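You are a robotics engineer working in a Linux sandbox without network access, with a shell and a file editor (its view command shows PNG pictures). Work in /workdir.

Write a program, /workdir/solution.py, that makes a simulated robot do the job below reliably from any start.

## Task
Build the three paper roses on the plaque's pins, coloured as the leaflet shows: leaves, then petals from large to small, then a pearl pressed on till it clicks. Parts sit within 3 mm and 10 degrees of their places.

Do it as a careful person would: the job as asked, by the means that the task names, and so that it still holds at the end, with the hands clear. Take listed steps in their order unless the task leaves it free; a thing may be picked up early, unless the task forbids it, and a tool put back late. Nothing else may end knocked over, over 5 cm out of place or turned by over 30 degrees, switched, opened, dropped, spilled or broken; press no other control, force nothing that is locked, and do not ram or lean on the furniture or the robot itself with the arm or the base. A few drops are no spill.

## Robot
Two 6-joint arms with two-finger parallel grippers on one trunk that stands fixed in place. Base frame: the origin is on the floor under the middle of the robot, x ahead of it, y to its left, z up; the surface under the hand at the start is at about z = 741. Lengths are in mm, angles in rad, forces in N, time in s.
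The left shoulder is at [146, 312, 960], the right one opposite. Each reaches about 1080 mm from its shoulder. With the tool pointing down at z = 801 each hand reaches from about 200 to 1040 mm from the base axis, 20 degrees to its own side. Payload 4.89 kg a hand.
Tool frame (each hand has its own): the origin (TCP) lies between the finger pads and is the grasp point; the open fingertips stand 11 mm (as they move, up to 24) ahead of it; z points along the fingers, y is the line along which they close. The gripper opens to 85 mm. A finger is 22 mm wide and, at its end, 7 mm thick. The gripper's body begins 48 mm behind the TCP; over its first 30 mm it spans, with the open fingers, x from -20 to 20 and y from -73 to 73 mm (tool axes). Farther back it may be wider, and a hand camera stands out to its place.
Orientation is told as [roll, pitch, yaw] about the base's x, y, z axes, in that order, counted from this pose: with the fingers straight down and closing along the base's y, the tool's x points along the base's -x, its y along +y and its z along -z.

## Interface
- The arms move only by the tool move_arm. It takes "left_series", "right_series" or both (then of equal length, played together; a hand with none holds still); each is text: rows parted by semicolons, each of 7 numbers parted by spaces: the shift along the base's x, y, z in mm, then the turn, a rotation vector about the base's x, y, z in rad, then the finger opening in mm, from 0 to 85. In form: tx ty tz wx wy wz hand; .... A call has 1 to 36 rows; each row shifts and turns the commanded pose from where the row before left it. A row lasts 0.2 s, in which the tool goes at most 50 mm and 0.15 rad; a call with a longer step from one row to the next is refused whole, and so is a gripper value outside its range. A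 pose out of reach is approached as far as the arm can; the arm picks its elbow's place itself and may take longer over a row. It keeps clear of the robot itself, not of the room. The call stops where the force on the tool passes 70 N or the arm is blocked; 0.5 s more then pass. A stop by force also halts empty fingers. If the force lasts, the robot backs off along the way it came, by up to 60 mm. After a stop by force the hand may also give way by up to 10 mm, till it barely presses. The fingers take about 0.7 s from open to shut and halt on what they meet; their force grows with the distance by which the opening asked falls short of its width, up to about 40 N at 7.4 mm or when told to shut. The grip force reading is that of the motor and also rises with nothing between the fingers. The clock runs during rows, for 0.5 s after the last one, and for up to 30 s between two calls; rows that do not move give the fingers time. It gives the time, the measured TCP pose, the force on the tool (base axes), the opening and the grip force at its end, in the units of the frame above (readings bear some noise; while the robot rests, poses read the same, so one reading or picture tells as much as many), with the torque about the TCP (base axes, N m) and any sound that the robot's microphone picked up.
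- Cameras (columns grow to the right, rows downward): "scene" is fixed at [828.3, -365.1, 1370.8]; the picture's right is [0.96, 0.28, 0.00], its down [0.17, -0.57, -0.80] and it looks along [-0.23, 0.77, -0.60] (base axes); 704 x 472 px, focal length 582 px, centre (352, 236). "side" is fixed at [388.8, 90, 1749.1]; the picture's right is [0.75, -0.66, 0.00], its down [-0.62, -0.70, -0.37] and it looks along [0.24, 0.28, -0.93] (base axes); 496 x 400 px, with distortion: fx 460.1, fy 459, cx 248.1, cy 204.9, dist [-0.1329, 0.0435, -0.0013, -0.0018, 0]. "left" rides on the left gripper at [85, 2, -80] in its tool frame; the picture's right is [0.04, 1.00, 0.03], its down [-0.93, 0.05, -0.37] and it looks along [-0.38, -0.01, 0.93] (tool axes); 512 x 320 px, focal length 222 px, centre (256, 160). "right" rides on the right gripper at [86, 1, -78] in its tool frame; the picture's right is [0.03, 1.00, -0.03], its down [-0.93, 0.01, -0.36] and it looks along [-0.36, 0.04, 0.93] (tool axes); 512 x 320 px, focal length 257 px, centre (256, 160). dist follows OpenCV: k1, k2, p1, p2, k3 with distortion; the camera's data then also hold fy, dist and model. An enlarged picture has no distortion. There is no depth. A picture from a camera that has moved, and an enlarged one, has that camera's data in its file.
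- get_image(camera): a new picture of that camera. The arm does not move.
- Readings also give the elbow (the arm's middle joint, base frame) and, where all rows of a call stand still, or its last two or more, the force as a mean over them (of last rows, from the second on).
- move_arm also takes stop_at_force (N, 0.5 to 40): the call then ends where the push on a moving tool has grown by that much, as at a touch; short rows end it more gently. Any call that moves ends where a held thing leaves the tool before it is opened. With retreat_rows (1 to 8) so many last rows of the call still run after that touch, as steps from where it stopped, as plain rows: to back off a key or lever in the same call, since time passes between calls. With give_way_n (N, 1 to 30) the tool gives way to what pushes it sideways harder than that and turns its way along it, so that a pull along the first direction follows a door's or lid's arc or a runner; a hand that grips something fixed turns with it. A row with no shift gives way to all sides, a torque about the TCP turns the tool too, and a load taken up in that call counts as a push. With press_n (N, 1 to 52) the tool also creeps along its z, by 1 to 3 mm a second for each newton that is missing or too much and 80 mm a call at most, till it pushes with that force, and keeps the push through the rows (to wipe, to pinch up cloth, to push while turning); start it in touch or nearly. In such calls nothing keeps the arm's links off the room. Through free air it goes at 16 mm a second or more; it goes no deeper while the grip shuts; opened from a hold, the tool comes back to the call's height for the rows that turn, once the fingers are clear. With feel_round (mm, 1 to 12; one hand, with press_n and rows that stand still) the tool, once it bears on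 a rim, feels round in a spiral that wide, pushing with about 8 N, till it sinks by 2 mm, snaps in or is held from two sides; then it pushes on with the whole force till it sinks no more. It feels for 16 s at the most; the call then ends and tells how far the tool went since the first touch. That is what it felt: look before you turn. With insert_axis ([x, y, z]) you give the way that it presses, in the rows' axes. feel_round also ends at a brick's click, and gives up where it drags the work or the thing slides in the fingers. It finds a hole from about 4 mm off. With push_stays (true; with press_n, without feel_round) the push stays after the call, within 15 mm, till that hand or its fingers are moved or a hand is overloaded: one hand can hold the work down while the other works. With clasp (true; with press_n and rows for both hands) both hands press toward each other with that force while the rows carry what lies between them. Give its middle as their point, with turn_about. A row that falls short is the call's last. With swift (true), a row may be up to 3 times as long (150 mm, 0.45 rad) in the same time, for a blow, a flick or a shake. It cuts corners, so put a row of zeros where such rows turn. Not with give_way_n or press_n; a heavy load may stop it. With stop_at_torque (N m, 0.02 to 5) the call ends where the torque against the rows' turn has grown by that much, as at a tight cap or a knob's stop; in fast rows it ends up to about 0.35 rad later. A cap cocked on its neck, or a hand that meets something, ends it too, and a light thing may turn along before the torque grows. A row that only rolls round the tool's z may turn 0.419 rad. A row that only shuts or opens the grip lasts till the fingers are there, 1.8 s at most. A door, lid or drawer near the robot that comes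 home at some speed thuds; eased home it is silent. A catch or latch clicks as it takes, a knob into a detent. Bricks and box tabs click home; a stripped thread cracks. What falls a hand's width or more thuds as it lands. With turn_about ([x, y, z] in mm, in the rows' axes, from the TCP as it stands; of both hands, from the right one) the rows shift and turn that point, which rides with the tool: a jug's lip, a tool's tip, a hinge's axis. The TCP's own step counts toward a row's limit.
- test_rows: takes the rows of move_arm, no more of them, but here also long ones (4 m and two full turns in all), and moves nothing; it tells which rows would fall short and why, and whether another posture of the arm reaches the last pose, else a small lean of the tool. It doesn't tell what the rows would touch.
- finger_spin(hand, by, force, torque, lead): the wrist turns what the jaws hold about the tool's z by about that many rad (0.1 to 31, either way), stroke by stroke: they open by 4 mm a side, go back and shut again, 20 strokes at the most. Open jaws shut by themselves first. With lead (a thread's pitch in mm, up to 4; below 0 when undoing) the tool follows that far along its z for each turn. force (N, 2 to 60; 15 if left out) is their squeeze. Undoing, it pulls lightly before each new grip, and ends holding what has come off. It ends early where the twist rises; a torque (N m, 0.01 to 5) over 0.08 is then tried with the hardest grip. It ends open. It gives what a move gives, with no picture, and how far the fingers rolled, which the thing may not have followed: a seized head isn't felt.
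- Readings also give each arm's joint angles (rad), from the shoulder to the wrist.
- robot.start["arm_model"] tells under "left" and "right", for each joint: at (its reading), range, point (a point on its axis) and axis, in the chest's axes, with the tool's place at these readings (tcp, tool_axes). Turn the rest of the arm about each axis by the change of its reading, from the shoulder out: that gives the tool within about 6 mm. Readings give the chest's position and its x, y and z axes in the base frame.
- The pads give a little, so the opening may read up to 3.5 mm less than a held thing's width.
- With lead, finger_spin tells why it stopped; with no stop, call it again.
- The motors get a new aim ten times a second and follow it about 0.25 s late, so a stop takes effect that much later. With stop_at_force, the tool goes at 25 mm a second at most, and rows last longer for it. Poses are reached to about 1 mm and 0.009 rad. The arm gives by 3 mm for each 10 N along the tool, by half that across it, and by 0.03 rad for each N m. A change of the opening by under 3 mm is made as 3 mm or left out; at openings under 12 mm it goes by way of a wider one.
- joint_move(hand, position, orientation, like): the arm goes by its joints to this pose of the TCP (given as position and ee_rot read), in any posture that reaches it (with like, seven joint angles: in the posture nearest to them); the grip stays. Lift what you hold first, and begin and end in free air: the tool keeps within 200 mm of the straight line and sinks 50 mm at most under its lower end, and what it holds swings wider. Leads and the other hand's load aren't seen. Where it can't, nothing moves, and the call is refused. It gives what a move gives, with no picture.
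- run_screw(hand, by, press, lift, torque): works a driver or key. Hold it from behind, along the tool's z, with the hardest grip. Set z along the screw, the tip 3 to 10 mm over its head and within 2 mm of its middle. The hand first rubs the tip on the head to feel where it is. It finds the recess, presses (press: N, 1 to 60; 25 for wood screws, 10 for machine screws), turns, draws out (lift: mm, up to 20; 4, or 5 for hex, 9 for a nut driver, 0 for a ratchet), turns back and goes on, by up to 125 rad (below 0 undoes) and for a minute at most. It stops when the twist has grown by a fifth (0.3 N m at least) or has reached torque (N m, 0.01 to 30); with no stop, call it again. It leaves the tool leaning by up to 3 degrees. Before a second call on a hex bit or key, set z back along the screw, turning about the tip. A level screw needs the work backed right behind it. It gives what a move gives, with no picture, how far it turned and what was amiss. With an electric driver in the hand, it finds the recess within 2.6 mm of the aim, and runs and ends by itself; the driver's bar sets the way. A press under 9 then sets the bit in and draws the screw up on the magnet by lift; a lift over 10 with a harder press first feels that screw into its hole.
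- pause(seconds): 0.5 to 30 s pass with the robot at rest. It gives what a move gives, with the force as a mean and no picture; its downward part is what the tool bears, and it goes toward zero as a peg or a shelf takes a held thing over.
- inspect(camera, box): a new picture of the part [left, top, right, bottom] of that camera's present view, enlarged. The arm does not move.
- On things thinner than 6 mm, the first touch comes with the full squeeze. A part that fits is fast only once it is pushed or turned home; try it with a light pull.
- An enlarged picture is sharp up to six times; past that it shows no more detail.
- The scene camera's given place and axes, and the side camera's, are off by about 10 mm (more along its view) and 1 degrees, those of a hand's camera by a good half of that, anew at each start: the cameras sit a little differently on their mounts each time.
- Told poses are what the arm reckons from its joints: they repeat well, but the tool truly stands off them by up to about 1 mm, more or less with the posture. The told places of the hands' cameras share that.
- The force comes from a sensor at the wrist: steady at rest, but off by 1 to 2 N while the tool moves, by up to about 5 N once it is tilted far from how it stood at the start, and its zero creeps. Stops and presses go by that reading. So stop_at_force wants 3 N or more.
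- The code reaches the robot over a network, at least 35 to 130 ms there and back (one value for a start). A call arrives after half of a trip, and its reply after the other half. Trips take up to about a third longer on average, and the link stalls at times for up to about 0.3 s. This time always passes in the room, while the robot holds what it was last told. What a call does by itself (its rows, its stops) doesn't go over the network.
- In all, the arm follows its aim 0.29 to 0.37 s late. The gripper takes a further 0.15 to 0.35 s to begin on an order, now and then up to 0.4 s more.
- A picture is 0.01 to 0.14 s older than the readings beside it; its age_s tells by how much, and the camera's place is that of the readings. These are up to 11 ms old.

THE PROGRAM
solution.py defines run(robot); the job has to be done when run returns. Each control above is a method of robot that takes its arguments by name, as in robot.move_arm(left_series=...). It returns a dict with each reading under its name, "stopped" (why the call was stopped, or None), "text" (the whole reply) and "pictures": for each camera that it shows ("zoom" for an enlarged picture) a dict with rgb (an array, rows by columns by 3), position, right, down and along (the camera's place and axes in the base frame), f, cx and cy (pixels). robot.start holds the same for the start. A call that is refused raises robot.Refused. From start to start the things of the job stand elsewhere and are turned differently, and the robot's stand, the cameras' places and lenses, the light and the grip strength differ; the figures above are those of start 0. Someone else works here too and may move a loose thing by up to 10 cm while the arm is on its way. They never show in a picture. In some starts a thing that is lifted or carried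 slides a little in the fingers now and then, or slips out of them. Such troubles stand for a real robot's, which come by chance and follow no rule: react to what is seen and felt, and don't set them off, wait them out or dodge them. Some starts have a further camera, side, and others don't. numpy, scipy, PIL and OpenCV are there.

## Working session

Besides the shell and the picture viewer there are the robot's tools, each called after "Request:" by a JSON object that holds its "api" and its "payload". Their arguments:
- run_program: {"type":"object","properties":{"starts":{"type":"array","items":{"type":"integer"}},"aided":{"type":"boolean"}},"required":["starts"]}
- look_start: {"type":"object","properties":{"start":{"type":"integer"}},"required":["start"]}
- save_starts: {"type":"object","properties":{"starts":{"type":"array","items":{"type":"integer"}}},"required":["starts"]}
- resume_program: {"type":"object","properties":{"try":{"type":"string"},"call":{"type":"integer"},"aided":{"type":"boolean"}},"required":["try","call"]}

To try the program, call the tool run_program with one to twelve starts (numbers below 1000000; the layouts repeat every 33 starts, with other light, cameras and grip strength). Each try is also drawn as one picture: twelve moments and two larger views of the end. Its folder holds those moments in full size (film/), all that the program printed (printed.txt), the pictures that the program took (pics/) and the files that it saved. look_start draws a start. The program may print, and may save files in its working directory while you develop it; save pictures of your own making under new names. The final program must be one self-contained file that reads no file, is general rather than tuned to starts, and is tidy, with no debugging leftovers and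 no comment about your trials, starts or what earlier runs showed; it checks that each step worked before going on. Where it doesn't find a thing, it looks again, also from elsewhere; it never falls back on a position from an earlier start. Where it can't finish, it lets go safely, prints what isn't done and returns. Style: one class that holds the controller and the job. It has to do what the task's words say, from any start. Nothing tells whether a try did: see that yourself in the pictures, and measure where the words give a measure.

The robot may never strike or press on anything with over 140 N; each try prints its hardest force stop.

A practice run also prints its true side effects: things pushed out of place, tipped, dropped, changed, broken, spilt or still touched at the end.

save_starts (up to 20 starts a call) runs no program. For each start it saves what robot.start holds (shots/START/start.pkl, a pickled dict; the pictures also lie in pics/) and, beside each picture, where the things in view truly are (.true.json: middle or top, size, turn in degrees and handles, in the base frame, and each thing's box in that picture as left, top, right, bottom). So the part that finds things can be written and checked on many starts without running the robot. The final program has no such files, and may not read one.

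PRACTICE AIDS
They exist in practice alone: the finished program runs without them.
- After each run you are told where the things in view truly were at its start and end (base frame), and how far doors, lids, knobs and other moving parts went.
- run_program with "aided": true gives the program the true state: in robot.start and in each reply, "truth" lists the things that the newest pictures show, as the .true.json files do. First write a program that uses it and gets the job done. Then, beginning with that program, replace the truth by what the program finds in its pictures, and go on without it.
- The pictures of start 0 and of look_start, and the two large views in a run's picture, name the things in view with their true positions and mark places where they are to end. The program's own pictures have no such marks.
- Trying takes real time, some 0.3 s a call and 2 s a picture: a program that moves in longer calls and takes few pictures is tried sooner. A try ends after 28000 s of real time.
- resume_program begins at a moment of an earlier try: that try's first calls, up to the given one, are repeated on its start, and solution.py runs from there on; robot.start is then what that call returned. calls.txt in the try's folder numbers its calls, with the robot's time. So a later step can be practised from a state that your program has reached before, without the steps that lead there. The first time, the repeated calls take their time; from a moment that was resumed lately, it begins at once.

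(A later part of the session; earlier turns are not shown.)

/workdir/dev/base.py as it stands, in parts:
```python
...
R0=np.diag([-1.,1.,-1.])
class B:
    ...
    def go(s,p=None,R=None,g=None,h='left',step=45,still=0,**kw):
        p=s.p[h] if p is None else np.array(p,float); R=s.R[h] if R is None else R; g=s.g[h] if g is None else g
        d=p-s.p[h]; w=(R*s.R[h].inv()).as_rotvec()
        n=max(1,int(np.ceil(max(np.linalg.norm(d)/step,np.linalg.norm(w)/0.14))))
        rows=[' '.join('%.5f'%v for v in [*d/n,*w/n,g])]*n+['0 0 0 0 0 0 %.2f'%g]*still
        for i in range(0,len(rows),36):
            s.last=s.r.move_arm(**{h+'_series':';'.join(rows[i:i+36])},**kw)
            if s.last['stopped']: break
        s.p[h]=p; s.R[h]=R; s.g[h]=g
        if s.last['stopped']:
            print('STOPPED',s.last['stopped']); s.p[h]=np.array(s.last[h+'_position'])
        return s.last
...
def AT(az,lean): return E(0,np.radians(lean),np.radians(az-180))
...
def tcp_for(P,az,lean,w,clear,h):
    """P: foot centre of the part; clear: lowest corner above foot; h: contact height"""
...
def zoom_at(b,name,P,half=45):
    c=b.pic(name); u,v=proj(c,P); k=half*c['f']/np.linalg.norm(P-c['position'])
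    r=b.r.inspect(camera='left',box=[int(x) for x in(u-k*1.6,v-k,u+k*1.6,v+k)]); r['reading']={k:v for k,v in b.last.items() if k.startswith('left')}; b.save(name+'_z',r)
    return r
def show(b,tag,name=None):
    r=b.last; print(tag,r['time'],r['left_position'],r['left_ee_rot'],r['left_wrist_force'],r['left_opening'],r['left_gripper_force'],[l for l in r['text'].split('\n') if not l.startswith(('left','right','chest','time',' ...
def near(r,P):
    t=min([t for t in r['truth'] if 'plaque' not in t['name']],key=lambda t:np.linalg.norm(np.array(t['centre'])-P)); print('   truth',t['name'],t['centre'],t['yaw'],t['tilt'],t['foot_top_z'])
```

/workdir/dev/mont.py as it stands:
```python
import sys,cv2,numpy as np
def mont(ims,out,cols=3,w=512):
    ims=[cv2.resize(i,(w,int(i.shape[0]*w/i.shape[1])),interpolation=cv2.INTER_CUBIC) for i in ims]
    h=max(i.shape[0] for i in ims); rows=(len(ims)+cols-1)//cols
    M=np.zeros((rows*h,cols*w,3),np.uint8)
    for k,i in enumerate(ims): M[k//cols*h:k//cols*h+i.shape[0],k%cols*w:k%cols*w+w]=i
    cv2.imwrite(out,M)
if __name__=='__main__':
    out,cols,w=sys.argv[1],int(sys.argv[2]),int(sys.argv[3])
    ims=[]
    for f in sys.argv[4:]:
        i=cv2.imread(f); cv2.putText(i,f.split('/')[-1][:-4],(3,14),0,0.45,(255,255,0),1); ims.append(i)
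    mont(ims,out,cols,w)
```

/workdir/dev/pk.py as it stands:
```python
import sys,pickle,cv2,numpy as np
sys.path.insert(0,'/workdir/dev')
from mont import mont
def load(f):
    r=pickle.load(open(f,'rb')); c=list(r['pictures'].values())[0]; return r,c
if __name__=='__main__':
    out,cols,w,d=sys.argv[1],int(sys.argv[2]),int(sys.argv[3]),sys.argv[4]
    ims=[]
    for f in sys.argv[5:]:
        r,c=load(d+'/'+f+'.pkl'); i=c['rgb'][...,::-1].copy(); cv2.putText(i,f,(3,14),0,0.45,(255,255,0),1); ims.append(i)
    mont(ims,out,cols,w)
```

Request:
{"api": "run_program", "payload": {"starts": [0], "aided": true}}

```text
start 0: the program ran to its end; ended at 73 s after 79 calls; force stops 0; side effects: leaves is still touched; picture: runs/006_start0/film.png
truly, at the start (base frame, mm): leaf ring middle [742.0, 541.0, 745.0], turned -4.0 degrees; leaf ring middle [421.0, 318.0, 745.0], turned 115.0 degrees; leaf ring middle [472.0, 464.0, 745.0], turned -81.0 degrees; large petal cup middle [641.0, 151.0, 747.0], turned 131.0 degrees; large petal cup middle [663.0, 538.0, 747.0], turned -162.0 degrees; large petal cup middle [573.0, 506.0, 747.0], turned 75.0 degrees; medium petal cup middle [413.0, 521.0, 747.0], turned -20.0 degrees; medium petal cup middle [461.0, 230.0, 747.0], turned -3.0 degrees; medium petal cup middle [705.0, 432.0, 747.0], turned -75.0 degrees; small petal cup middle [729.0, 379.0, 747.0], turned -115.0 degrees; small petal cup middle [707.0, 264.0, 747.0], turned -88.0 degrees; small petal cup middle [826.0, 499.0, 747.0], turned 107.0 degrees; pearl stud middle [777.0, 85.0, 747.0], turned -103.0 degrees; pearl stud middle [743.0, 111.0, 747.0], turned 57.0 degrees; pearl stud middle [474.0, 368.0, 747.0], turned 61.0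 degrees; short shop wall middle [590.0, -26.0, 788.0], turned -82.0 degrees
truly, at the end (base frame, mm): leaf ring middle [742.0, 541.0, 745.0], turned -4.0 degrees; leaf ring middle [579.0, 313.0, 793.0], turned 107.0 degrees; leaf ring middle [472.0, 464.0, 745.0], turned -81.0 degrees; large petal cup middle [642.0, 151.0, 747.0], turned 131.0 degrees; large petal cup middle [663.0, 538.0, 747.0], turned -162.0 degrees; large petal cup middle [573.0, 506.0, 747.0], turned 75.0 degrees; medium petal cup middle [413.0, 521.0, 747.0], turned -20.0 degrees; medium petal cup middle [462.0, 230.0, 747.0], turned -2.0 degrees; medium petal cup middle [705.0, 432.0, 747.0], turned -75.0 degrees; small petal cup middle [729.0, 379.0, 747.0], turned -115.0 degrees; small petal cup middle [707.0, 263.0, 747.0], turned -88.0 degrees; small petal cup middle [826.0, 499.0, 747.0], turned 107.0 degrees; pearl stud middle [777.0, 85.0, 747.0], turned -103.0 degrees; pearl stud middle [743.0, 111.0, 747.0], turned 57.0 degrees; pearl stud middle [474.0, 368.0, 747.0], turned 61.0 degrees; door plaque middle [570.0, 312.0, 762.0], turned -91.0 degrees
145.3, 765.2] [0.003, 0.524, -1.92] [-0.4, 1.2, -0.1] 49.1 1.7 []
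grip 45 26.6 [638.9, 145.2, 765.5] [0.003, 0.524, -1.92] [-0.5, 1.3, 0.6] 48.3 13.3 []
grip 42 28.2 [638.9, 145.2, 765.5] [0.003, 0.524, -1.92] [-0.7, 1.3, 0.1] 48.1 21.9 []
   truth large petal cup [641.0, 151.0, 747.0] 131.0 0 [741.0, 753.0]
lift 29.8 [638.8, 145.1, 820.2] [0.003, 0.524, -1.92] [-0.4, 1.2, 0.3] 48.1 21.4 []
   truth large petal cup [641.0, 151.0, 801.0] 131.0 0 [795.0, 807.0]
medium down 37.0 [458.7, 223.0, 766.6] [0.0, 0.524, -1.92] [-0.4, 1.3, 0.7] 51.6 0.0 []
   truth medium petal cup [461.0, 230.0, 747.0] -3.0 0 [741.0, 753.0]
grip 37 38.7 [458.7, 223.0, 766.6] [0.0, 0.524, -1.92] [-0.3, 1.3, 0.8] 36.5 0.1 []
grip 34 39.9 [458.7, 223.0, 766.7] [0.0, 0.524, -1.92] [-0.3, 1.4, 1.1] 35.9 6.8 []
grip 31 41.5 [458.7, 223.0, 766.8] [0.0, 0.524, -1.92] [-0.2, 1.1, 1.1] 35.6 16.9 []
   truth medium petal cup [462.0, 230.0, 747.0] -2.0 0 [741.0, 753.0]
lift 43.1 [458.4, 222.8, 821.7] [0.0, 0.524, -1.92] [-0.6, 1.3, 0.3] 35.6 16.7 []
   truth medium petal cup [461.0, 230.0, 802.0] -2.0 0 [796.0, 808.0]
small down 50.3 [704.6, 256.7, 767.5] [0.0, 0.524, -1.92] [-0.6, 1.3, 0.3] 40.8 0.1 []
   truth small petal cup [707.0, 264.0, 747.0] -88.0 0 [741.0, 754.0]
grip 26 52.0 [704.6, 256.7, 767.5] [0.0, 0.522, -1.92] [-0.6, 1.4, 0.3] 26.5 2.0 []
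grip 23 53.4 [704.6, 256.7, 767.6] [0.0, 0.524, -1.92] [-0.5, 1.5, 0.4] 25.9 11.7 []
grip 20 55.0 [704.6, 256.7, 767.6] [0.0, 0.524, -1.92] [-0.5, 1.3, 0.3] 25.9 21.6 []
   truth small petal cup [707.0, 264.0, 747.0] -88.0 0 [741.0, 754.0]
lift 56.6 [704.6, 256.9, 822.7] [0.0, 0.524, -1.92] [-0.7, 1.2, 0.0] 25.9 22.0 []
   truth small petal cup [707.0, 264.0, 802.0] -88.0 0 [796.0, 809.0]
leaf down 64.2 [420.0, 314.1, 764.9] [0.002, 0.522, -1.92] [-0.3, 1.4, 0.2] 66.7 0.1 []
   truth leaf ring [421.0, 318.0, 745.0] 115.0 0 [741.0, 750.0]
grip 52 66.1 [419.9, 314.1, 765.0] [0.002, 0.522, -1.92] [-0.3, 1.2, 0.3] 52.9 0.3 []
grip 49 67.7 [419.9, 314.1, 765.1] [0.002, 0.522, -1.92] [-0.1, 1.2, 0.7] 49.1 3.6 []
grip 46 69.2 [419.9, 314.1, 764.7] [0.002, 0.522, -1.92] [-0.3, 1.0, 0.1] 47.5 5.0 []
   truth leaf ring [422.0, 319.0, 746.0] 107.0 6 [738.0, 754.0]
lift 70.7 [419.7, 314.1, 819.6] [0.002, 0.522, -1.92] [-0.4, 1.7, -0.2] 47.5 5.5 []
   truth leaf ring [422.0, 319.0, 801.0] 107.0 6 [792.0, 809.0]
over 72.8 [576.2, 308.0, 811.5] [0.002, 0.522, -1.92] [-0.5, 1.8, -0.2] 47.5 5.5 []
   truth leaf ring [579.0, 313.0, 793.0] 107.0 6 [785.0, 801.0]
```

```bash
cd /workdir; head -9 runs/006_start0/printed.txt; python3 dev/pk.py /tmp/b.png 3 512 runs/006_start0 pin1_z pin3_z pin5_z large_c_z medium_c_z small_c_z leaf_a_z leaf_b_z over_z
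```

```text
view 6.2 [578.0, 312.0, 854.2] [0.0, 0.002, 0.0] [-0.1, -0.3, 0.4] 70.5 0.1 []
view 8.4 [583.0, 312.0, 857.0] [0.002, 0.522, 0.0] [-0.6, -0.9, -0.4] 70.5 0.0 []
view 11.5 [579.9, 307.8, 857.1] [-0.003, 0.522, -1.222] [-0.7, 0.9, 0.0] 70.5 0.0 []
view 14.8 [576.2, 311.1, 855.8] [-0.002, 0.174, -2.447] [-0.7, 0.6, -0.1] 70.5 0.0 []
view 17.1 [576.7, 308.2, 856.8] [0.002, 0.527, -1.922] [-0.1, 1.0, -0.3] 70.5 0.1 []
view 18.6 [576.3, 307.9, 814.7] [0.002, 0.527, -1.923] [-0.3, 1.3, 0.0] 70.5 0.0 []
large down 23.3 [638.9, 145.3, 765.2] [0.003, 0.524, -1.92] [-0.4, 1.3, -0.2] 62.4 0.1 []
   truth large petal cup [641.0, 151.0, 747.0] 131.0 0 [741.0, 753.0]
grip 48 25.0 [638.9, 145.3, 765.2] [0.003, 0.524, -1.92] [-0.4, 1.2, -0.1] 49.1 1.7 []
```

View /tmp/b.png

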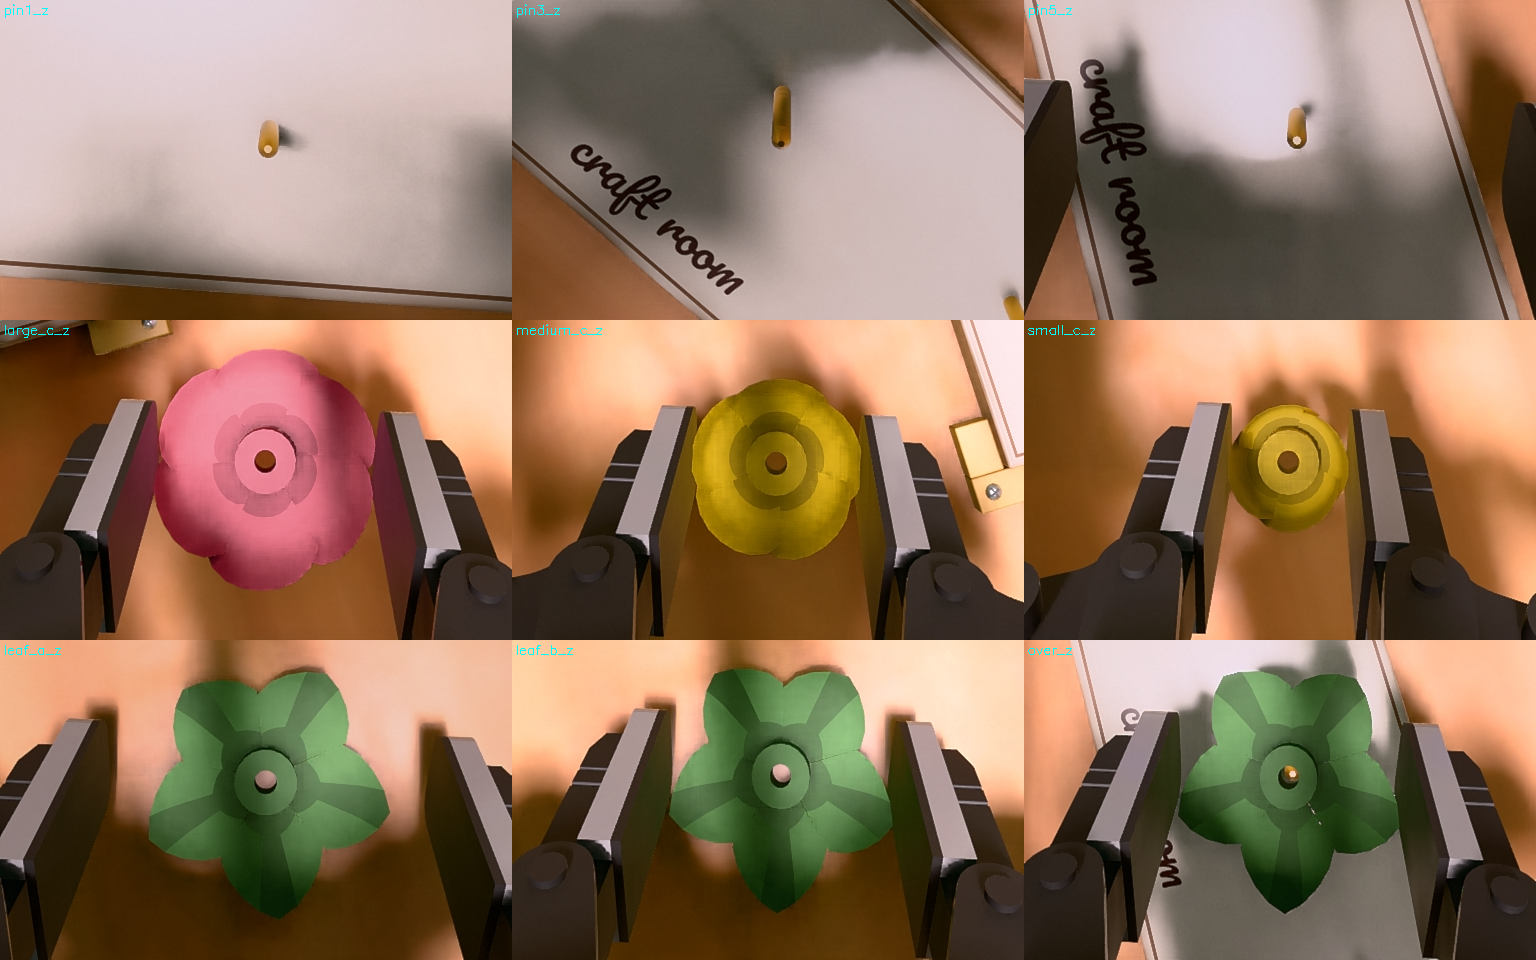

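```bash
cd /workdir; cat dev/base.py > solution.py; cat >> solution.py <<'E'
def stack(r,pin):
    for t in r['truth']:
        if np.linalg.norm(np.array(t['centre'][:2])-pin[:2])<25: print('     ',t['name'],t['centre'],t['yaw'],t['tilt'],t['foot_top_z'])
def run(robot):
    b=B(robot); b.g['left']=46
    pin=np.array([578,312,783.])
    b.go(b.p['left']-[0,0,34],step=3,stop_at_force=5); show(b,'thread'); stack(zoom_at(b,'t0',pin,35),pin)
    b.go(g=60,still=2); b.go(b.p['left']+[0,0,45]); stack(zoom_at(b,'t1',pin,35),pin)
    for k,(name,P,w,h) in enumerate([('large',[642,151,741],48,11),('medium',[462,230,741],37,11),('small',[707,263,741],26,11)]):
        P=np.array(P,float)
        p,foot=tcp_for(P,70,30,w,1,h)
        b.go(p+[0,0,60],AT(70,30),g=w+14); b.go(p,still=2)
        b.go(g=w-6,still=2); b.go(p+[0,0,55])
        p,_=tcp_for(pin+[0,0,5],70,30,w,1,h)
        b.go(p+[k*0.8,0,0],still=2); zoom_at(b,name+'0',pin,35)
        b.go(b.p['left']-[0,0,40],step=3,stop_at_force=5); show(b,'thread'); stack(zoom_at(b,name+'1',pin,35),pin)
        b.go(b.p['left']+[0,0,3]); b.go(g=w+6,still=2); b.go(b.p['left']+[0,0,45]); stack(zoom_at(b,name+'2',pin,35),pin)
    # pearl, dome towards az
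    P=np.array([474,368,747.3]); az=61+180
    hold=np.array([-3.0,0,19.5])
    M=AT(az,50).as_matrix()@R0; p=P-M@hold; low=(p+M@[-11,0,24])[2]; p[2]+=742-low; hold=M.T@(P-p); print('hold',hold)
    b.go(b.p['left']+[0,0,60]); b.go(p+[0,0,90],AT(150,30),g=30); b.go(p+[0,0,90],AT(az,0)); show(b,'pearl above')
    near(zoom_at(b,'p0',P,35),P)
    p,_=tcp_for([474,368,741],az,0,13,1,6); b.go(p,still=1); b.go(g=5,still=2); show(b,'pearl grip'); b.go(p+[0,0,70]); 
    b.go([420,230,p[2]+70],AT(180,0)); b.go([420,230,p[2]],still=1); b.go(g=30,still=2); b.go([420,230,p[2]+40]); P=np.array([420,230,747.3])
    near(zoom_at(b,'p1',P,35),P)
E
```

```text
(no output)
```

Request:
{"api": "resume_program", "payload": {"try": "runs/006_start0", "call": 77, "aided": true}}

```text
start 0: the program crashed; ended at 76 s after 3 calls; force stops 0; side effects: leaves is still touched; picture: runs/007_start0/film.png
truly, at the start (base frame, mm): leaf ring middle [742.0, 541.0, 745.0], turned -4.0 degrees; leaf ring middle [421.0, 318.0, 745.0], turned 115.0 degrees; leaf ring middle [472.0, 464.0, 745.0], turned -81.0 degrees; large petal cup middle [641.0, 151.0, 747.0], turned 131.0 degrees; large petal cup middle [663.0, 538.0, 747.0], turned -162.0 degrees; large petal cup middle [573.0, 506.0, 747.0], turned 75.0 degrees; medium petal cup middle [413.0, 521.0, 747.0], turned -20.0 degrees; medium petal cup middle [461.0, 230.0, 747.0], turned -3.0 degrees; medium petal cup middle [705.0, 432.0, 747.0], turned -75.0 degrees; small petal cup middle [729.0, 379.0, 747.0], turned -115.0 degrees; small petal cup middle [707.0, 264.0, 747.0], turned -88.0 degrees; small petal cup middle [826.0, 499.0, 747.0], turned 107.0 degrees; pearl stud middle [777.0, 85.0, 747.0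], turned -103.0 degrees; pearl stud middle [743.0, 111.0, 747.0], turned 57.0 degrees; pearl stud middle [474.0, 368.0, 747.0], turned 61.0 degrees; short shop wall middle [590.0, -26.0, 788.0], turned -82.0 degrees
truly, at the end (base frame, mm): leaf ring middle [742.0, 541.0, 745.0], turned -4.0 degrees; leaf ring middle [579.0, 312.0, 760.0], turned 106.0 degrees; leaf ring middle [472.0, 464.0, 745.0], turned -81.0 degrees; large petal cup middle [642.0, 151.0, 747.0], turned 131.0 degrees; large petal cup middle [663.0, 538.0, 747.0], turned -162.0 degrees; large petal cup middle [573.0, 506.0, 747.0], turned 75.0 degrees; medium petal cup middle [413.0, 521.0, 747.0], turned -20.0 degrees; medium petal cup middle [462.0, 230.0, 747.0], turned -2.0 degrees; medium petal cup middle [705.0, 432.0, 747.0], turned -75.0 degrees; small petal cup middle [729.0, 379.0, 747.0], turned -115.0 degrees; small petal cup middle [707.0, 263.0, 747.0], turned -88.0 degrees; small petal cup middle [826.0, 499.0, 747.0], turned 107.0 degrees; pearl stud middle [777.0, 85.0, 747.0], turned -103.0 degrees; pearl stud middle [743.0, 111.0, 747.0], turned 57.0 degrees; pearl stud middle [474.0, 368.0, 747.0], turned 61.0 degrees; door plaque middle [569.0, 312.0, 762.0], turned -91.0 degrees
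thread 75.8 [576.4, 308.2, 778.1] [0.002, 0.522, -1.92] [-0.3, 1.6, 0.3] 47.5 4.8 []
Traceback (most recent call last):
  File "solution.py", line 58, in run
    b.go(b.p['left']-[0,0,34],step=3,stop_at_force=5); show(b,'thread'); stack(zoom_at(b,'t0',pin,35),pin)
                                                                               ~~~~~~~^^^^^^^^^^^^^^^
  File "solution.py", line 46, in zoom_at
    r=b.r.inspect(camera='left',box=[int(x) for x in(u-k*1.6,v-k,u+k*1.6,v+k)]); r['reading']={k:v for k,v in b.last.items() if k.startswith('left')}; b.save(name+'_z',r)
Refused: 326 is not a number from 0 to 320
```

```bash
cd /workdir; for f in dev/base.py solution.py; do sed -i "s/^    r=b.r.inspect(camera='left',box=\[int/    k=min(k,150); u=np.clip(u,k*1.6,512-k*1.6); v=np.clip(v,k,320-k)\n&/" $f; done
```

```text
(no output)
```

Request:
{"api": "resume_program", "payload": {"try": "runs/006_start0", "call": 77, "aided": true}}

```text
start 0: the program ran to its end; ended at 138 s after 66 calls; force stops 0; side effects: none; picture: runs/008_start0/film.png
truly, at the start (base frame, mm): leaf ring middle [742.0, 541.0, 745.0], turned -4.0 degrees; leaf ring middle [421.0, 318.0, 745.0], turned 115.0 degrees; leaf ring middle [472.0, 464.0, 745.0], turned -81.0 degrees; large petal cup middle [641.0, 151.0, 747.0], turned 131.0 degrees; large petal cup middle [663.0, 538.0, 747.0], turned -162.0 degrees; large petal cup middle [573.0, 506.0, 747.0], turned 75.0 degrees; medium petal cup middle [413.0, 521.0, 747.0], turned -20.0 degrees; medium petal cup middle [461.0, 230.0, 747.0], turned -3.0 degrees; medium petal cup middle [705.0, 432.0, 747.0], turned -75.0 degrees; small petal cup middle [729.0, 379.0, 747.0], turned -115.0 degrees;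 small petal cup middle [707.0, 264.0, 747.0], turned -88.0 degrees; small petal cup middle [826.0, 499.0, 747.0], turned 107.0 degrees; pearl stud middle [777.0, 85.0, 747.0], turned -103.0 degrees; pearl stud middle [743.0, 111.0, 747.0], turned 57.0 degrees; pearl stud middle [474.0, 368.0, 747.0], turned 61.0 degrees; short shop wall middle [590.0, -26.0, 788.0], turned -82.0 degrees
truly, at the end (base frame, mm): leaf ring middle [742.0, 541.0, 745.0], turned -4.0 degrees; leaf ring middle [580.0, 312.0, 757.0], turned 107.0 degrees; leaf ring middle [472.0, 464.0, 745.0], turned -81.0 degrees; large petal cup middle [580.0, 312.0, 764.0], turned 132.0 degrees; large petal cup middle [663.0, 538.0, 747.0], turned -162.0 degrees; large petal cup middle [573.0, 506.0, 747.0], turned 75.0 degrees; medium petal cup middle [413.0, 521.0, 747.0], turned -20.0 degrees; medium petal cup middle [580.0, 312.0, 770.0], turned -2.0 degrees; medium petal cup middle [705.0, 432.0, 747.0], turned -75.0 degrees; small petal cup middle [729.0, 379.0, 747.0], turned -115.0 degrees; small petal cup middle [580.0, 312.0, 776.0], turned -84.0 degrees; small petal cup middle [826.0, 499.0, 747.0], turned 107.0 degrees; pearl stud middle [777.0, 85.0, 747.0], turned -103.0 degrees; pearl stud middle [743.0, 111.0, 747.0], turned 57.0 degrees; pearl stud middle [420.0, 228.0, 747.0], turned -81.0 degrees; door plaque middle [570.0, 312.0, 762.0], turned -91.0 degrees
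large petal cup [579.0, 312.0, 764.0] 132.0 0 [758.0, 770.0]
      door plaque [569.0, 312.0, 762.0] -91.0 0 [741.0, 783.0]
STOPPED stopped in row 9 (left hand): the force on the tool changed by as much as was asked; the commanded pose now lies on the row's line, as far along as the tool got
thread 103.0 [575.9, 304.3, 794.8] [-0.003, 0.526, -1.92] [-0.7, 0.9, 1.6] 35.6 18.5 ["stopped in row 9 (left hand): the force on the tool changed by as much as was asked; the commanded pose now lies on the row's line, as far along as the tool got"]
      leaf ring [579.0, 312.0, 757.0] 106.0 1 [752.0, 762.0]
      large petal cup [579.0, 312.0, 764.0] 132.0 1 [757.0, 771.0]
      medium petal cup [579.0, 312.0, 774.0] -2.0 1 [768.0, 781.0]
      door plaque [569.0, 312.0, 762.0] -91.0 0 [741.0, 783.0]
      leaf ring [579.0, 312.0, 757.0] 106.0 0 [752.0, 761.0]
      large petal cup [580.0, 312.0, 764.0] 132.0 0 [758.0, 770.0]
      medium petal cup [579.0, 312.0, 770.0] -2.0 0 [764.0, 776.0]
      door plaque [569.0, 312.0, 762.0] -91.0 0 [741.0, 783.0]
STOPPED stopped in row 7 (left hand): the force on the tool changed by as much as was asked; the commanded pose now lies on the row's line, as far along as the tool got
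thread 117.5 [577.2, 304.6, 801.4] [-0.001, 0.525, -1.918] [0.1, 1.3, 2.0] 25.9 23.0 ["stopped in row 7 (left hand): the force on the tool changed by as much as was asked; the commanded pose now lies on the row's line, as far along as the tool got"]
      leaf ring [580.0, 312.0, 757.0] 107.0 1 [752.0, 762.0]
      large petal cup [580.0, 311.0, 764.0] 132.0 1 [757.0, 771.0]
      medium petal cup [580.0, 312.0, 770.0] -2.0 1 [763.0, 777.0]
      small petal cup [580.0, 312.0, 782.0] -87.0 0 [775.0, 788.0]
      door plaque [570.0, 312.0, 762.0] -91.0 0 [741.0, 783.0]
      leaf ring [580.0, 312.0, 757.0] 107.0 0 [752.0, 761.0]
      large petal cup [580.0, 312.0, 764.0] 132.0 0 [758.0, 770.0]
      medium petal cup [580.0, 312.0, 770.0] -2.0 0 [764.0, 776.0]
      small petal cup [580.0, 312.0, 776.0] -84.0 0 [769.0, 782.0]
      door plaque [570.0, 312.0, 762.0] -91.0 0 [741.0, 783.0]
hold [-5.85037461e+00 -1.38412490e-14  2.18917483e+01]
pearl above 127.6 [479.4, 379.8, 854.9] [-0.004, 0.002, 1.063] [-0.1, 0.6, -0.1] 31.6 0.1 []
   truth pearl stud [474.0, 368.0, 747.0] 61.0 88 [740.0, 753.0]
pearl grip 131.0 [473.5, 368.3, 765.0] [-0.004, 0.002, 1.061] [-0.3, -0.1, 0.0] 12.4 26.4 []
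   truth pearl stud [420.0, 228.0, 747.0] -81.0 86 [738.0, 755.0]
```

```bash
cd /workdir; head -14 runs/008_start0/printed.txt | cut -c1-130; tail -3 runs/008_start0/calls.txt; python3 dev/pk.py /tmp/b.png 3 512 runs/008_start0 t1_z large2_z medium1_z medium2_z small0_z small1_z small2_z p0_z p1_z
```

```text
thread 75.8 [576.4, 308.2, 778.1] [0.002, 0.522, -1.92] [-0.3, 1.6, 0.3] 47.5 4.8 []
      leaf ring [579.0, 312.0, 760.0] 106.0 8 [751.0, 770.0]
      door plaque [569.0, 312.0, 762.0] -91.0 0 [741.0, 783.0]
      leaf ring [579.0, 312.0, 757.0] 107.0 0 [752.0, 761.0]
      door plaque [569.0, 312.0, 762.0] -91.0 0 [741.0, 783.0]
STOPPED stopped in row 12 (left hand): the force on the tool changed by as much as was asked; the commanded pose now lies on the r
thread 89.5 [576.4, 306.0, 784.7] [0.0, 0.524, -1.92] [-0.4, 1.0, 1.2] 47.5 22.0 ["stopped in row 12 (left hand): the force on the
      leaf ring [579.0, 312.0, 757.0] 107.0 0 [752.0, 761.0]
      large petal cup [579.0, 312.0, 765.0] 131.0 0 [759.0, 772.0]
      door plaque [569.0, 312.0, 762.0] -91.0 0 [741.0, 783.0]
      leaf ring [579.0, 312.0, 757.0] 107.0 0 [752.0, 761.0]
      large petal cup [579.0, 312.0, 764.0] 132.0 0 [758.0, 770.0]
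      door plaque [569.0, 312.0, 762.0] -91.0 0 [741.0, 783.0]
STOPPED stopped in row 9 (left hand): the force on the tool changed by as much as was asked; the commanded pose now lies on the ro
141 137.9 s move_arm
142 138.0 s get_image
143 138.0 s inspect
```

View /tmp/b.png

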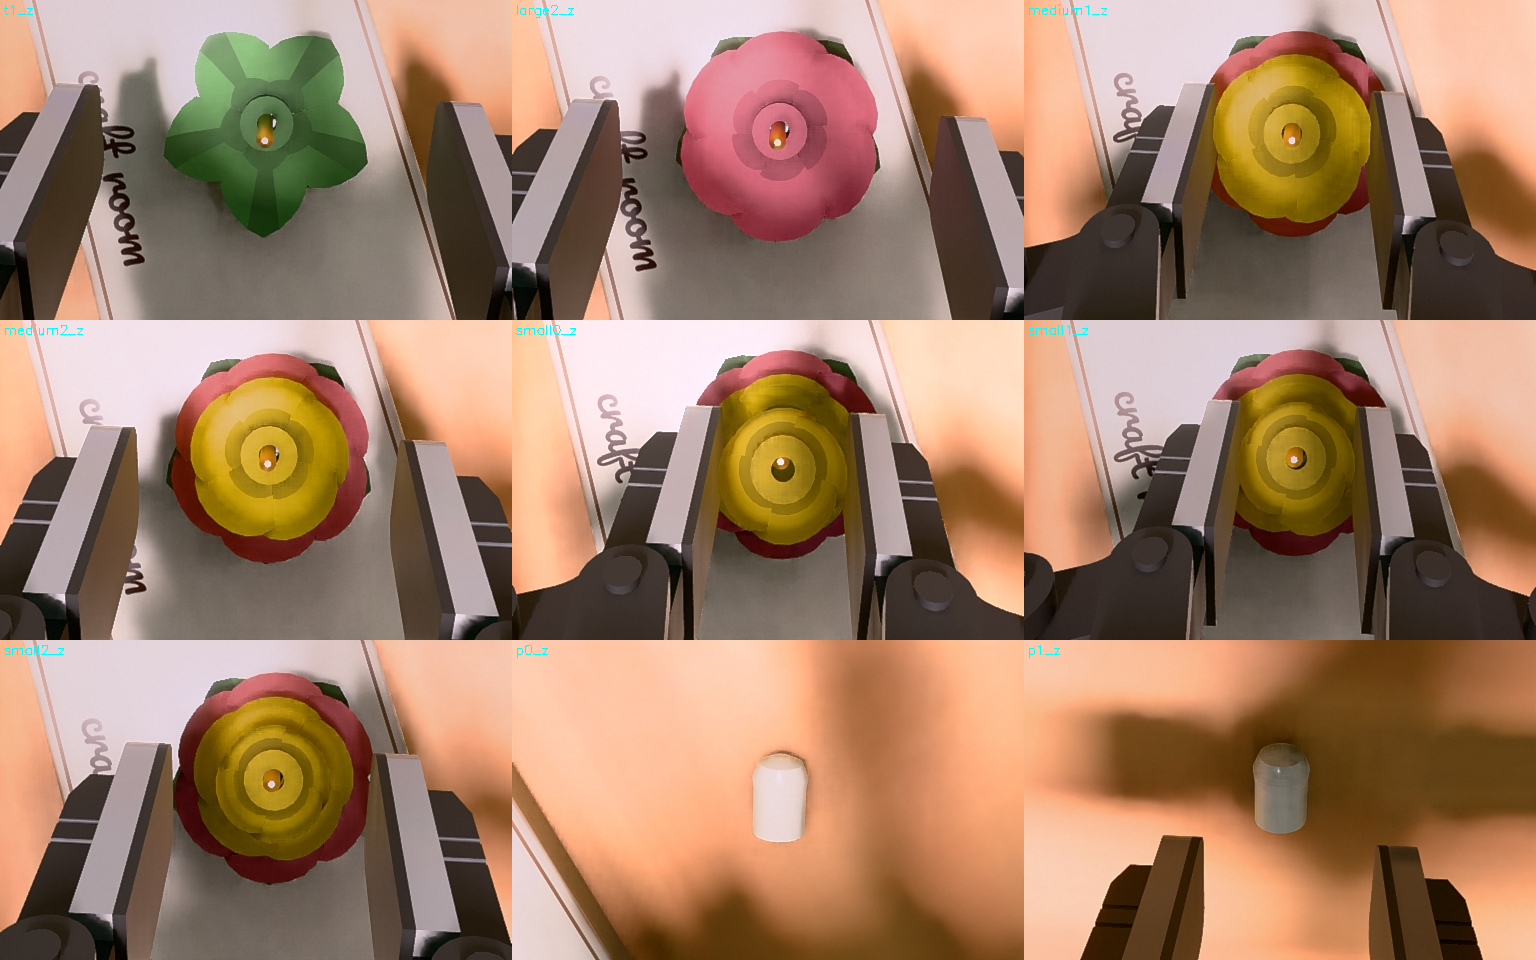

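```bash
cd /workdir; cat >> dev/base.py <<'E'
def stack(r,pin):
    print('     ',[(t['name'][:5],t['centre'],t['tilt']) for t in r['truth'] if np.linalg.norm(np.array(t['centre'][:2])-pin[:2])<25])
E
sed -i "s/'time','stops'))/'time','stop'))/; s/print('STOPPED',s.last\['stopped'\])/print('STOPPED',s.last['stopped'][:70])/" dev/base.py
cat dev/base.py > solution.py; cat >> solution.py <<'E'
def run(robot):
    b=B(robot); b.g['left']=30
    pin=np.array([579.6,312,783.])
    bead=np.array([420-3.5,228,747.3])
    M=AT(180,-35).as_matrix()@R0
    corner=bead+[1.5,0,0]; corner[2]=741.8
    p=corner-M@[11,0,24]; hold=M.T@(bead-p); print('hold',hold)
    b.go(p+[0,0,40],AT(180,-35)); b.go(p,step=4,stop_at_force=5); show(b,'down'); near(zoom_at(b,'a0',bead,25),bead)
    b.go(g=5,still=2); show(b,'grip'); near(zoom_at(b,'a1',bead,25),bead)
    b.go(p+[0,0,60])
    M=AT(180,55).as_matrix()@R0; bead=np.array([400,150,741+12.5]); p=bead-M@hold; low=(p+M@[-11,0,24])[2]; print('low',low); p[2]+=max(0,741.8-low)
    b.go(p+[0,0,60],AT(180,55)); b.go(p+[0,0,10]); b.go(p,step=2,stop_at_force=4); show(b,'set'); near(zoom_at(b,'a2',bead,25),bead)
    b.go(g=28,still=2); b.go(b.p['left']+[0,0,40]); r=zoom_at(b,'a3',bead,25); near(r,bead)
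    t=min(r['truth'],key=lambda t:np.linalg.norm(np.array(t['centre'])-bead)); P=np.array(t['centre']); P[2]=741
    p,foot=tcp_for(P,70,30,13,6.5,12.5)
    b.go(p+[0,0,40],AT(70,30)); b.go(p,still=1); zoom_at(b,'a4',bead,25); b.go(g=5,still=2); show(b,'grip'); near(zoom_at(b,'a5',bead,25),bead)
    b.go(p+[0,0,55]); p,_=tcp_for(pin+[0,0,4],70,30,13,6.5,12.5)
    b.go(p,still=3); stack(zoom_at(b,'a6',pin,25),pin)
    for i in range(10):
        b.go(b.p['left']-[0,0,1],still=2); show(b,'z %d'%i)
        if b.last['left_wrist_force'][2]>5: break
    stack(zoom_at(b,'a7',pin,25),pin)
    b.go(g=24,still=2); b.go(b.p['left']+[0,0,40]); stack(zoom_at(b,'a8',pin,25),pin)
    b.go(pin+[0,0,24+25],AT(90,0),g=0,still=3)
    b.go(pin+[0,0,24+5],step=1,stop_at_force=3); show(b,'touch')
    for i in range(16):
        b.go(b.p['left']-[0,0,1],still=2); show(b,'press %d'%i)
        if b.last['left_wrist_force'][2]>45: break
    b.go(b.p['left']+[0,0,50]); b.go(g=60); stack(zoom_at(b,'a9',pin,25),pin)
E
```

```text
(no output)
```

Request:
{"api": "resume_program", "payload": {"try": "runs/008_start0", "call": 141, "aided": true}}

```text
start 0: the program ran to its end; ended at 208 s after 66 calls; force stops 0; side effects: none; picture: runs/009_start0/film.png
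truly, at the start (base frame, mm): leaf ring middle [742.0, 541.0, 745.0], turned -4.0 degrees; leaf ring middle [421.0, 318.0, 745.0], turned 115.0 degrees; leaf ring middle [472.0, 464.0, 745.0], turned -81.0 degrees; large petal cup middle [641.0, 151.0, 747.0], turned 131.0 degrees; large petal cup middle [663.0, 538.0, 747.0], turned -162.0 degrees; large petal cup middle [573.0, 506.0, 747.0], turned 75.0 degrees; medium petal cup middle [413.0, 521.0, 747.0], turned -20.0 degrees; medium petal cup middle [461.0, 230.0, 747.0], turned -3.0 degrees; medium petal cup middle [705.0, 432.0, 747.0], turned -75.0 degrees; small petal cup middle [729.0, 379.0, 747.0], turned -115.0 degrees; small petal cup middle [707.0, 264.0, 747.0], turned -88.0 degrees; small petal cup middle [826.0, 499.0, 747.0], turned 107.0 degrees; pearl stud middle [777.0, 85.0, 747.0], turned -103.0 degrees; pearl stud middle [743.0, 111.0, 747.0], turned 57.0 degrees; pearl stud middle [474.0, 368.0, 747.0], turned 61.0 degrees; short shop wall middle [590.0, -26.0, 788.0], turned -82.0 degrees
truly, at the end (base frame, mm): leaf ring middle [742.0, 541.0, 745.0], turned -4.0 degrees; leaf ring middle [580.0, 312.0, 757.0], turned 106.0 degrees; leaf ring middle [472.0, 464.0, 745.0], turned -81.0 degrees; large petal cup middle [580.0, 312.0, 764.0], turned 132.0 degrees; large petal cup middle [663.0, 538.0, 747.0], turned -162.0 degrees; large petal cup middle [573.0, 506.0, 747.0], turned 75.0 degrees; medium petal cup middle [413.0, 521.0, 747.0], turned -20.0 degrees; medium petal cup middle [580.0, 312.0, 770.0], turned -2.0 degrees; medium petal cup middle [705.0, 432.0, 747.0], turned -75.0 degrees; small petal cup middle [729.0, 379.0, 747.0], turned -115.0 degrees; small petal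 cup middle [580.0, 312.0, 776.0], turned -84.0 degrees; small petal cup middle [826.0, 499.0, 747.0], turned 107.0 degrees; pearl stud middle [777.0, 85.0, 747.0], turned -103.0 degrees; pearl stud middle [743.0, 111.0, 747.0], turned 57.0 degrees; pearl stud middle [394.0, 140.0, 747.0], turned -37.0 degrees; door plaque middle [570.0, 312.0, 762.0], turned -91.0 degrees
9 0.0 []
z 5 171.5 [577.3, 306.7, 814.0] [0.002, 0.523, -1.916] [-0.4, 1.0, 0.5] 5.9 0.0 []
z 6 172.7 [577.3, 306.7, 813.1] [0.002, 0.523, -1.916] [-0.5, 1.0, 0.6] 5.9 0.1 []
z 7 174.0 [577.4, 306.4, 811.9] [0.002, 0.523, -1.916] [-0.6, 1.2, 0.4] 5.9 0.1 []
z 8 175.2 [577.6, 306.6, 811.0] [0.002, 0.523, -1.916] [-0.5, 1.3, 0.1] 5.9 0.0 []
z 9 176.4 [577.3, 306.8, 810.0] [0.002, 0.523, -1.916] [-0.5, 1.5, 0.5] 5.9 0.1 []
      [('leaf ', [580.0, 312.0, 757.0], 0), ('large', [580.0, 312.0, 764.0], 0), ('mediu', [580.0, 312.0, 770.0], 0), ('small', [580.0, 312.0, 776.0], 0), ('door ', [570.0, 312.0, 762.0], 0)]
      [('leaf ', [580.0, 312.0, 757.0], 0), ('large', [580.0, 312.0, 764.0], 0), ('mediu', [580.0, 312.0, 770.0], 0), ('small', [580.0, 312.0, 776.0], 0), ('door ', [570.0, 312.0, 762.0], 0)]
touch 186.1 [580.0, 311.7, 812.3] [0.0, 0.005, -1.569] [-0.3, -0.2, 0.4] 0.0 32.4 []
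press 0 187.3 [579.9, 311.7, 811.4] [0.0, 0.005, -1.569] [-0.3, -0.3, 0.4] 0.0 32.4 []
press 1 188.6 [579.9, 311.7, 810.3] [0.0, 0.005, -1.569] [-0.2, -0.1, 0.3] 0.0 31.9 []
press 2 189.8 [579.9, 311.7, 809.1] [0.0, 0.005, -1.569] [-0.1, -0.2, 0.3] 0.0 32.2 []
press 3 191.0 [580.1, 311.7, 808.2] [0.0, 0.005, -1.569] [-0.3, -0.4, 0.0] 0.0 32.1 []
press 4 192.2 [579.9, 311.7, 807.2] [0.0, 0.005, -1.569] [-0.1, -0.3, -0.1] 0.0 32.0 []
press 5 193.5 [580.0, 312.0, 806.1] [0.0, 0.005, -1.569] [-0.3, 0.1, 0.3] 0.0 31.9 []
press 6 194.7 [580.1, 312.0, 806.1] [0.002, 0.005, -1.569] [-0.2, 0.1, 2.7] 0.0 31.8 []
press 7 195.9 [580.1, 312.0, 806.0] [0.002, 0.005, -1.569] [-1.0, 0.2, 5.4] 0.0 31.6 []
press 8 197.2 [580.2, 312.0, 805.9] [0.002, 0.005, -1.569] [-1.6, 0.1, 7.9] 0.0 31.7 []
press 9 198.4 [580.2, 312.0, 805.9] [0.002, 0.005, -1.569] [-2.3, 0.2, 10.3] 0.0 31.9 []
press 10 199.6 [580.2, 312.0, 805.8] [0.002, 0.005, -1.569] [-2.9, 0.3, 12.8] 0.0 32.3 []
press 11 200.8 [580.1, 312.0, 805.8] [0.005, 0.007, -1.569] [-1.2, 1.1, 14.6] 0.0 29.5 []
press 12 202.1 [580.2, 312.0, 805.7] [0.002, 0.007, -1.569] [-4.2, 0.4, 17.9] 0.0 29.9 []
press 13 203.3 [580.1, 312.0, 805.7] [0.005, 0.007, -1.569] [-2.8, 0.8, 19.9] 0.0 30.1 []
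press 14 204.5 [580.2, 312.0, 805.7] [0.002, 0.007, -1.569] [-5.5, 0.4, 22.8] 0.0 30.1 []
press 15 205.7 [580.1, 311.9, 805.6] [0.005, 0.007, -1.569] [-3.9, 0.9, 24.7] 0.0 30.0 []
      [('leaf ', [580.0, 312.0, 757.0], 0), ('large', [580.0, 312.0, 764.0], 0), ('mediu', [580.0, 312.0, 770.0], 0), ('small', [580.0, 312.0, 776.0], 0), ('door ', [570.0, 312.0, 762.0], 0)]
```

```bash
cd /workdir; head -14 runs/009_start0/printed.txt | cut -c1-150; python3 dev/pk.py /tmp/b.png 4 400 runs/009_start0 a0_z a1_z a2_z a3_z
```

```text
hold [ 9.07405767  0.         18.6342991 ]
down 142.2 [413.9, 228.3, 768.0] [0.003, -0.606, 0.004] [1.1, 0.7, 0.8] 30.0 0.1 []
   truth pearl stud [420.0, 228.0, 747.0] -81.0 86 [738.0, 755.0]
grip 144.7 [413.9, 228.5, 767.2] [0.003, -0.606, 0.004] [1.3, 0.8, 0.8] 12.4 27.9 []
   truth pearl stud [420.0, 228.0, 747.0] -82.0 86 [738.0, 755.0]
low 733.9786550256422
set 151.6 [420.8, 150.0, 764.0] [0.002, 0.962, -0.002] [1.2, -1.6, -0.2] 12.4 27.9 []
   truth pearl stud [400.0, 150.0, 758.0] -22.0 4 [749.0, 768.0]
   truth pearl stud [392.0, 140.0, 747.0] -37.0 86 [738.0, 755.0]
grip 160.4 [390.7, 133.7, 778.3] [0.014, 0.525, -1.915] [-1.0, -0.7, 11.7] 0.0 30.7 []
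   truth pearl stud [394.0, 139.0, 747.0] -37.0 88 [738.0, 755.0]
STOPPED stopped in row 2 (left hand): the held thing left the tool; the comman
      [('leaf ', [580.0, 312.0, 757.0], 0), ('large', [580.0, 312.0, 764.0], 0), ('mediu', [580.0, 312.0, 770.0], 0), ('small', [580.0, 312.0, 776.0],
z 0 165.4 [577.5, 306.8, 818.9] [0.002, 0.523, -1.916] [-0.8, 1.3, 0.1] 5.9 0.0 []
```

View /tmp/b.png

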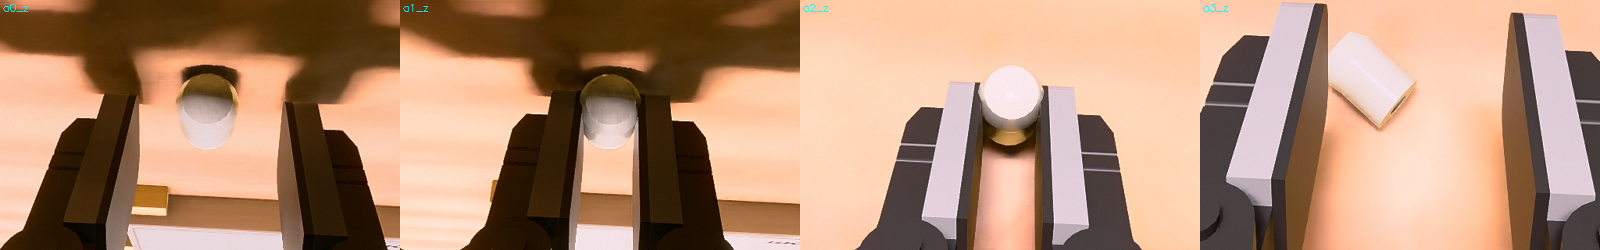

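```bash
cd /workdir; python3 - <<'E'
s=open('solution.py').read()
a=s.index("    bead=np.array([420-3.5"); e=s.index("    b.go(g=28,still=2)")
s=s[:a]+'''    p,_=tcp_for([420,228,741],180,0,13,1,6); b.go(p,still=1); b.go(g=5,still=2); b.go(p+[0,0,30]); 
    b.go([440,260,p[2]+30],AT(270,0)); b.go([440,260,p[2]],still=1); b.go(g=30,still=2); b.go([440,260,p[2]+60]); b.go(R=AT(180,0)); b.go(R=AT(90,0)); P=np.array([440,260,747.3])
    r=zoom_at(b,'p1',P,35); near(r,P); t=min(r['truth'],key=lambda t:np.linalg.norm(np.array(t['centre'])-P))
    bead=np.array(t['centre'])+[0,-3.5,0.3]
    M=AT(90,55).as_matrix()@R0
    corner=bead+[0,-1.5,0]; corner[2]=741.8
    p=corner-M@[-11,0,24]; hold=M.T@(bead-p); print('hold',hold)
    b.go(p+[0,0,60],AT(90,55)); b.go(p+[0,0,10]); b.go(p,step=4,stop_at_force=5); show(b,'down'); near(zoom_at(b,'a0',bead,25),bead)
    b.go(g=5,still=2); show(b,'grip'); near(zoom_at(b,'a1',bead,25),bead)
    b.go(p+[0,0,40])
    M=AT(90,-35).as_matrix()@R0; bead=np.array([440,260,741+12.5]); p=bead-M@hold; low=(p+M@[11,0,24])[2]; print('low',low); p[2]-=2
    b.go(p+[0,0,40],AT(90,-35)); b.go(p+[0,0,8]); b.go(p,step=1,stop_at_force=3); show(b,'set'); near(zoom_at(b,'a2',bead,25),bead)
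'''+s[e:]
s=s.replace("range(16)","range(24)").replace("b.go(b.p['left']-[0,0,1],still=2); show(b,'press %d'%i)","b.go(b.p['left']-[0,0,1.5],still=2); show(b,'press %d'%i)")
open('solution.py','w').write(s)
E
```

```text
(no output)
```

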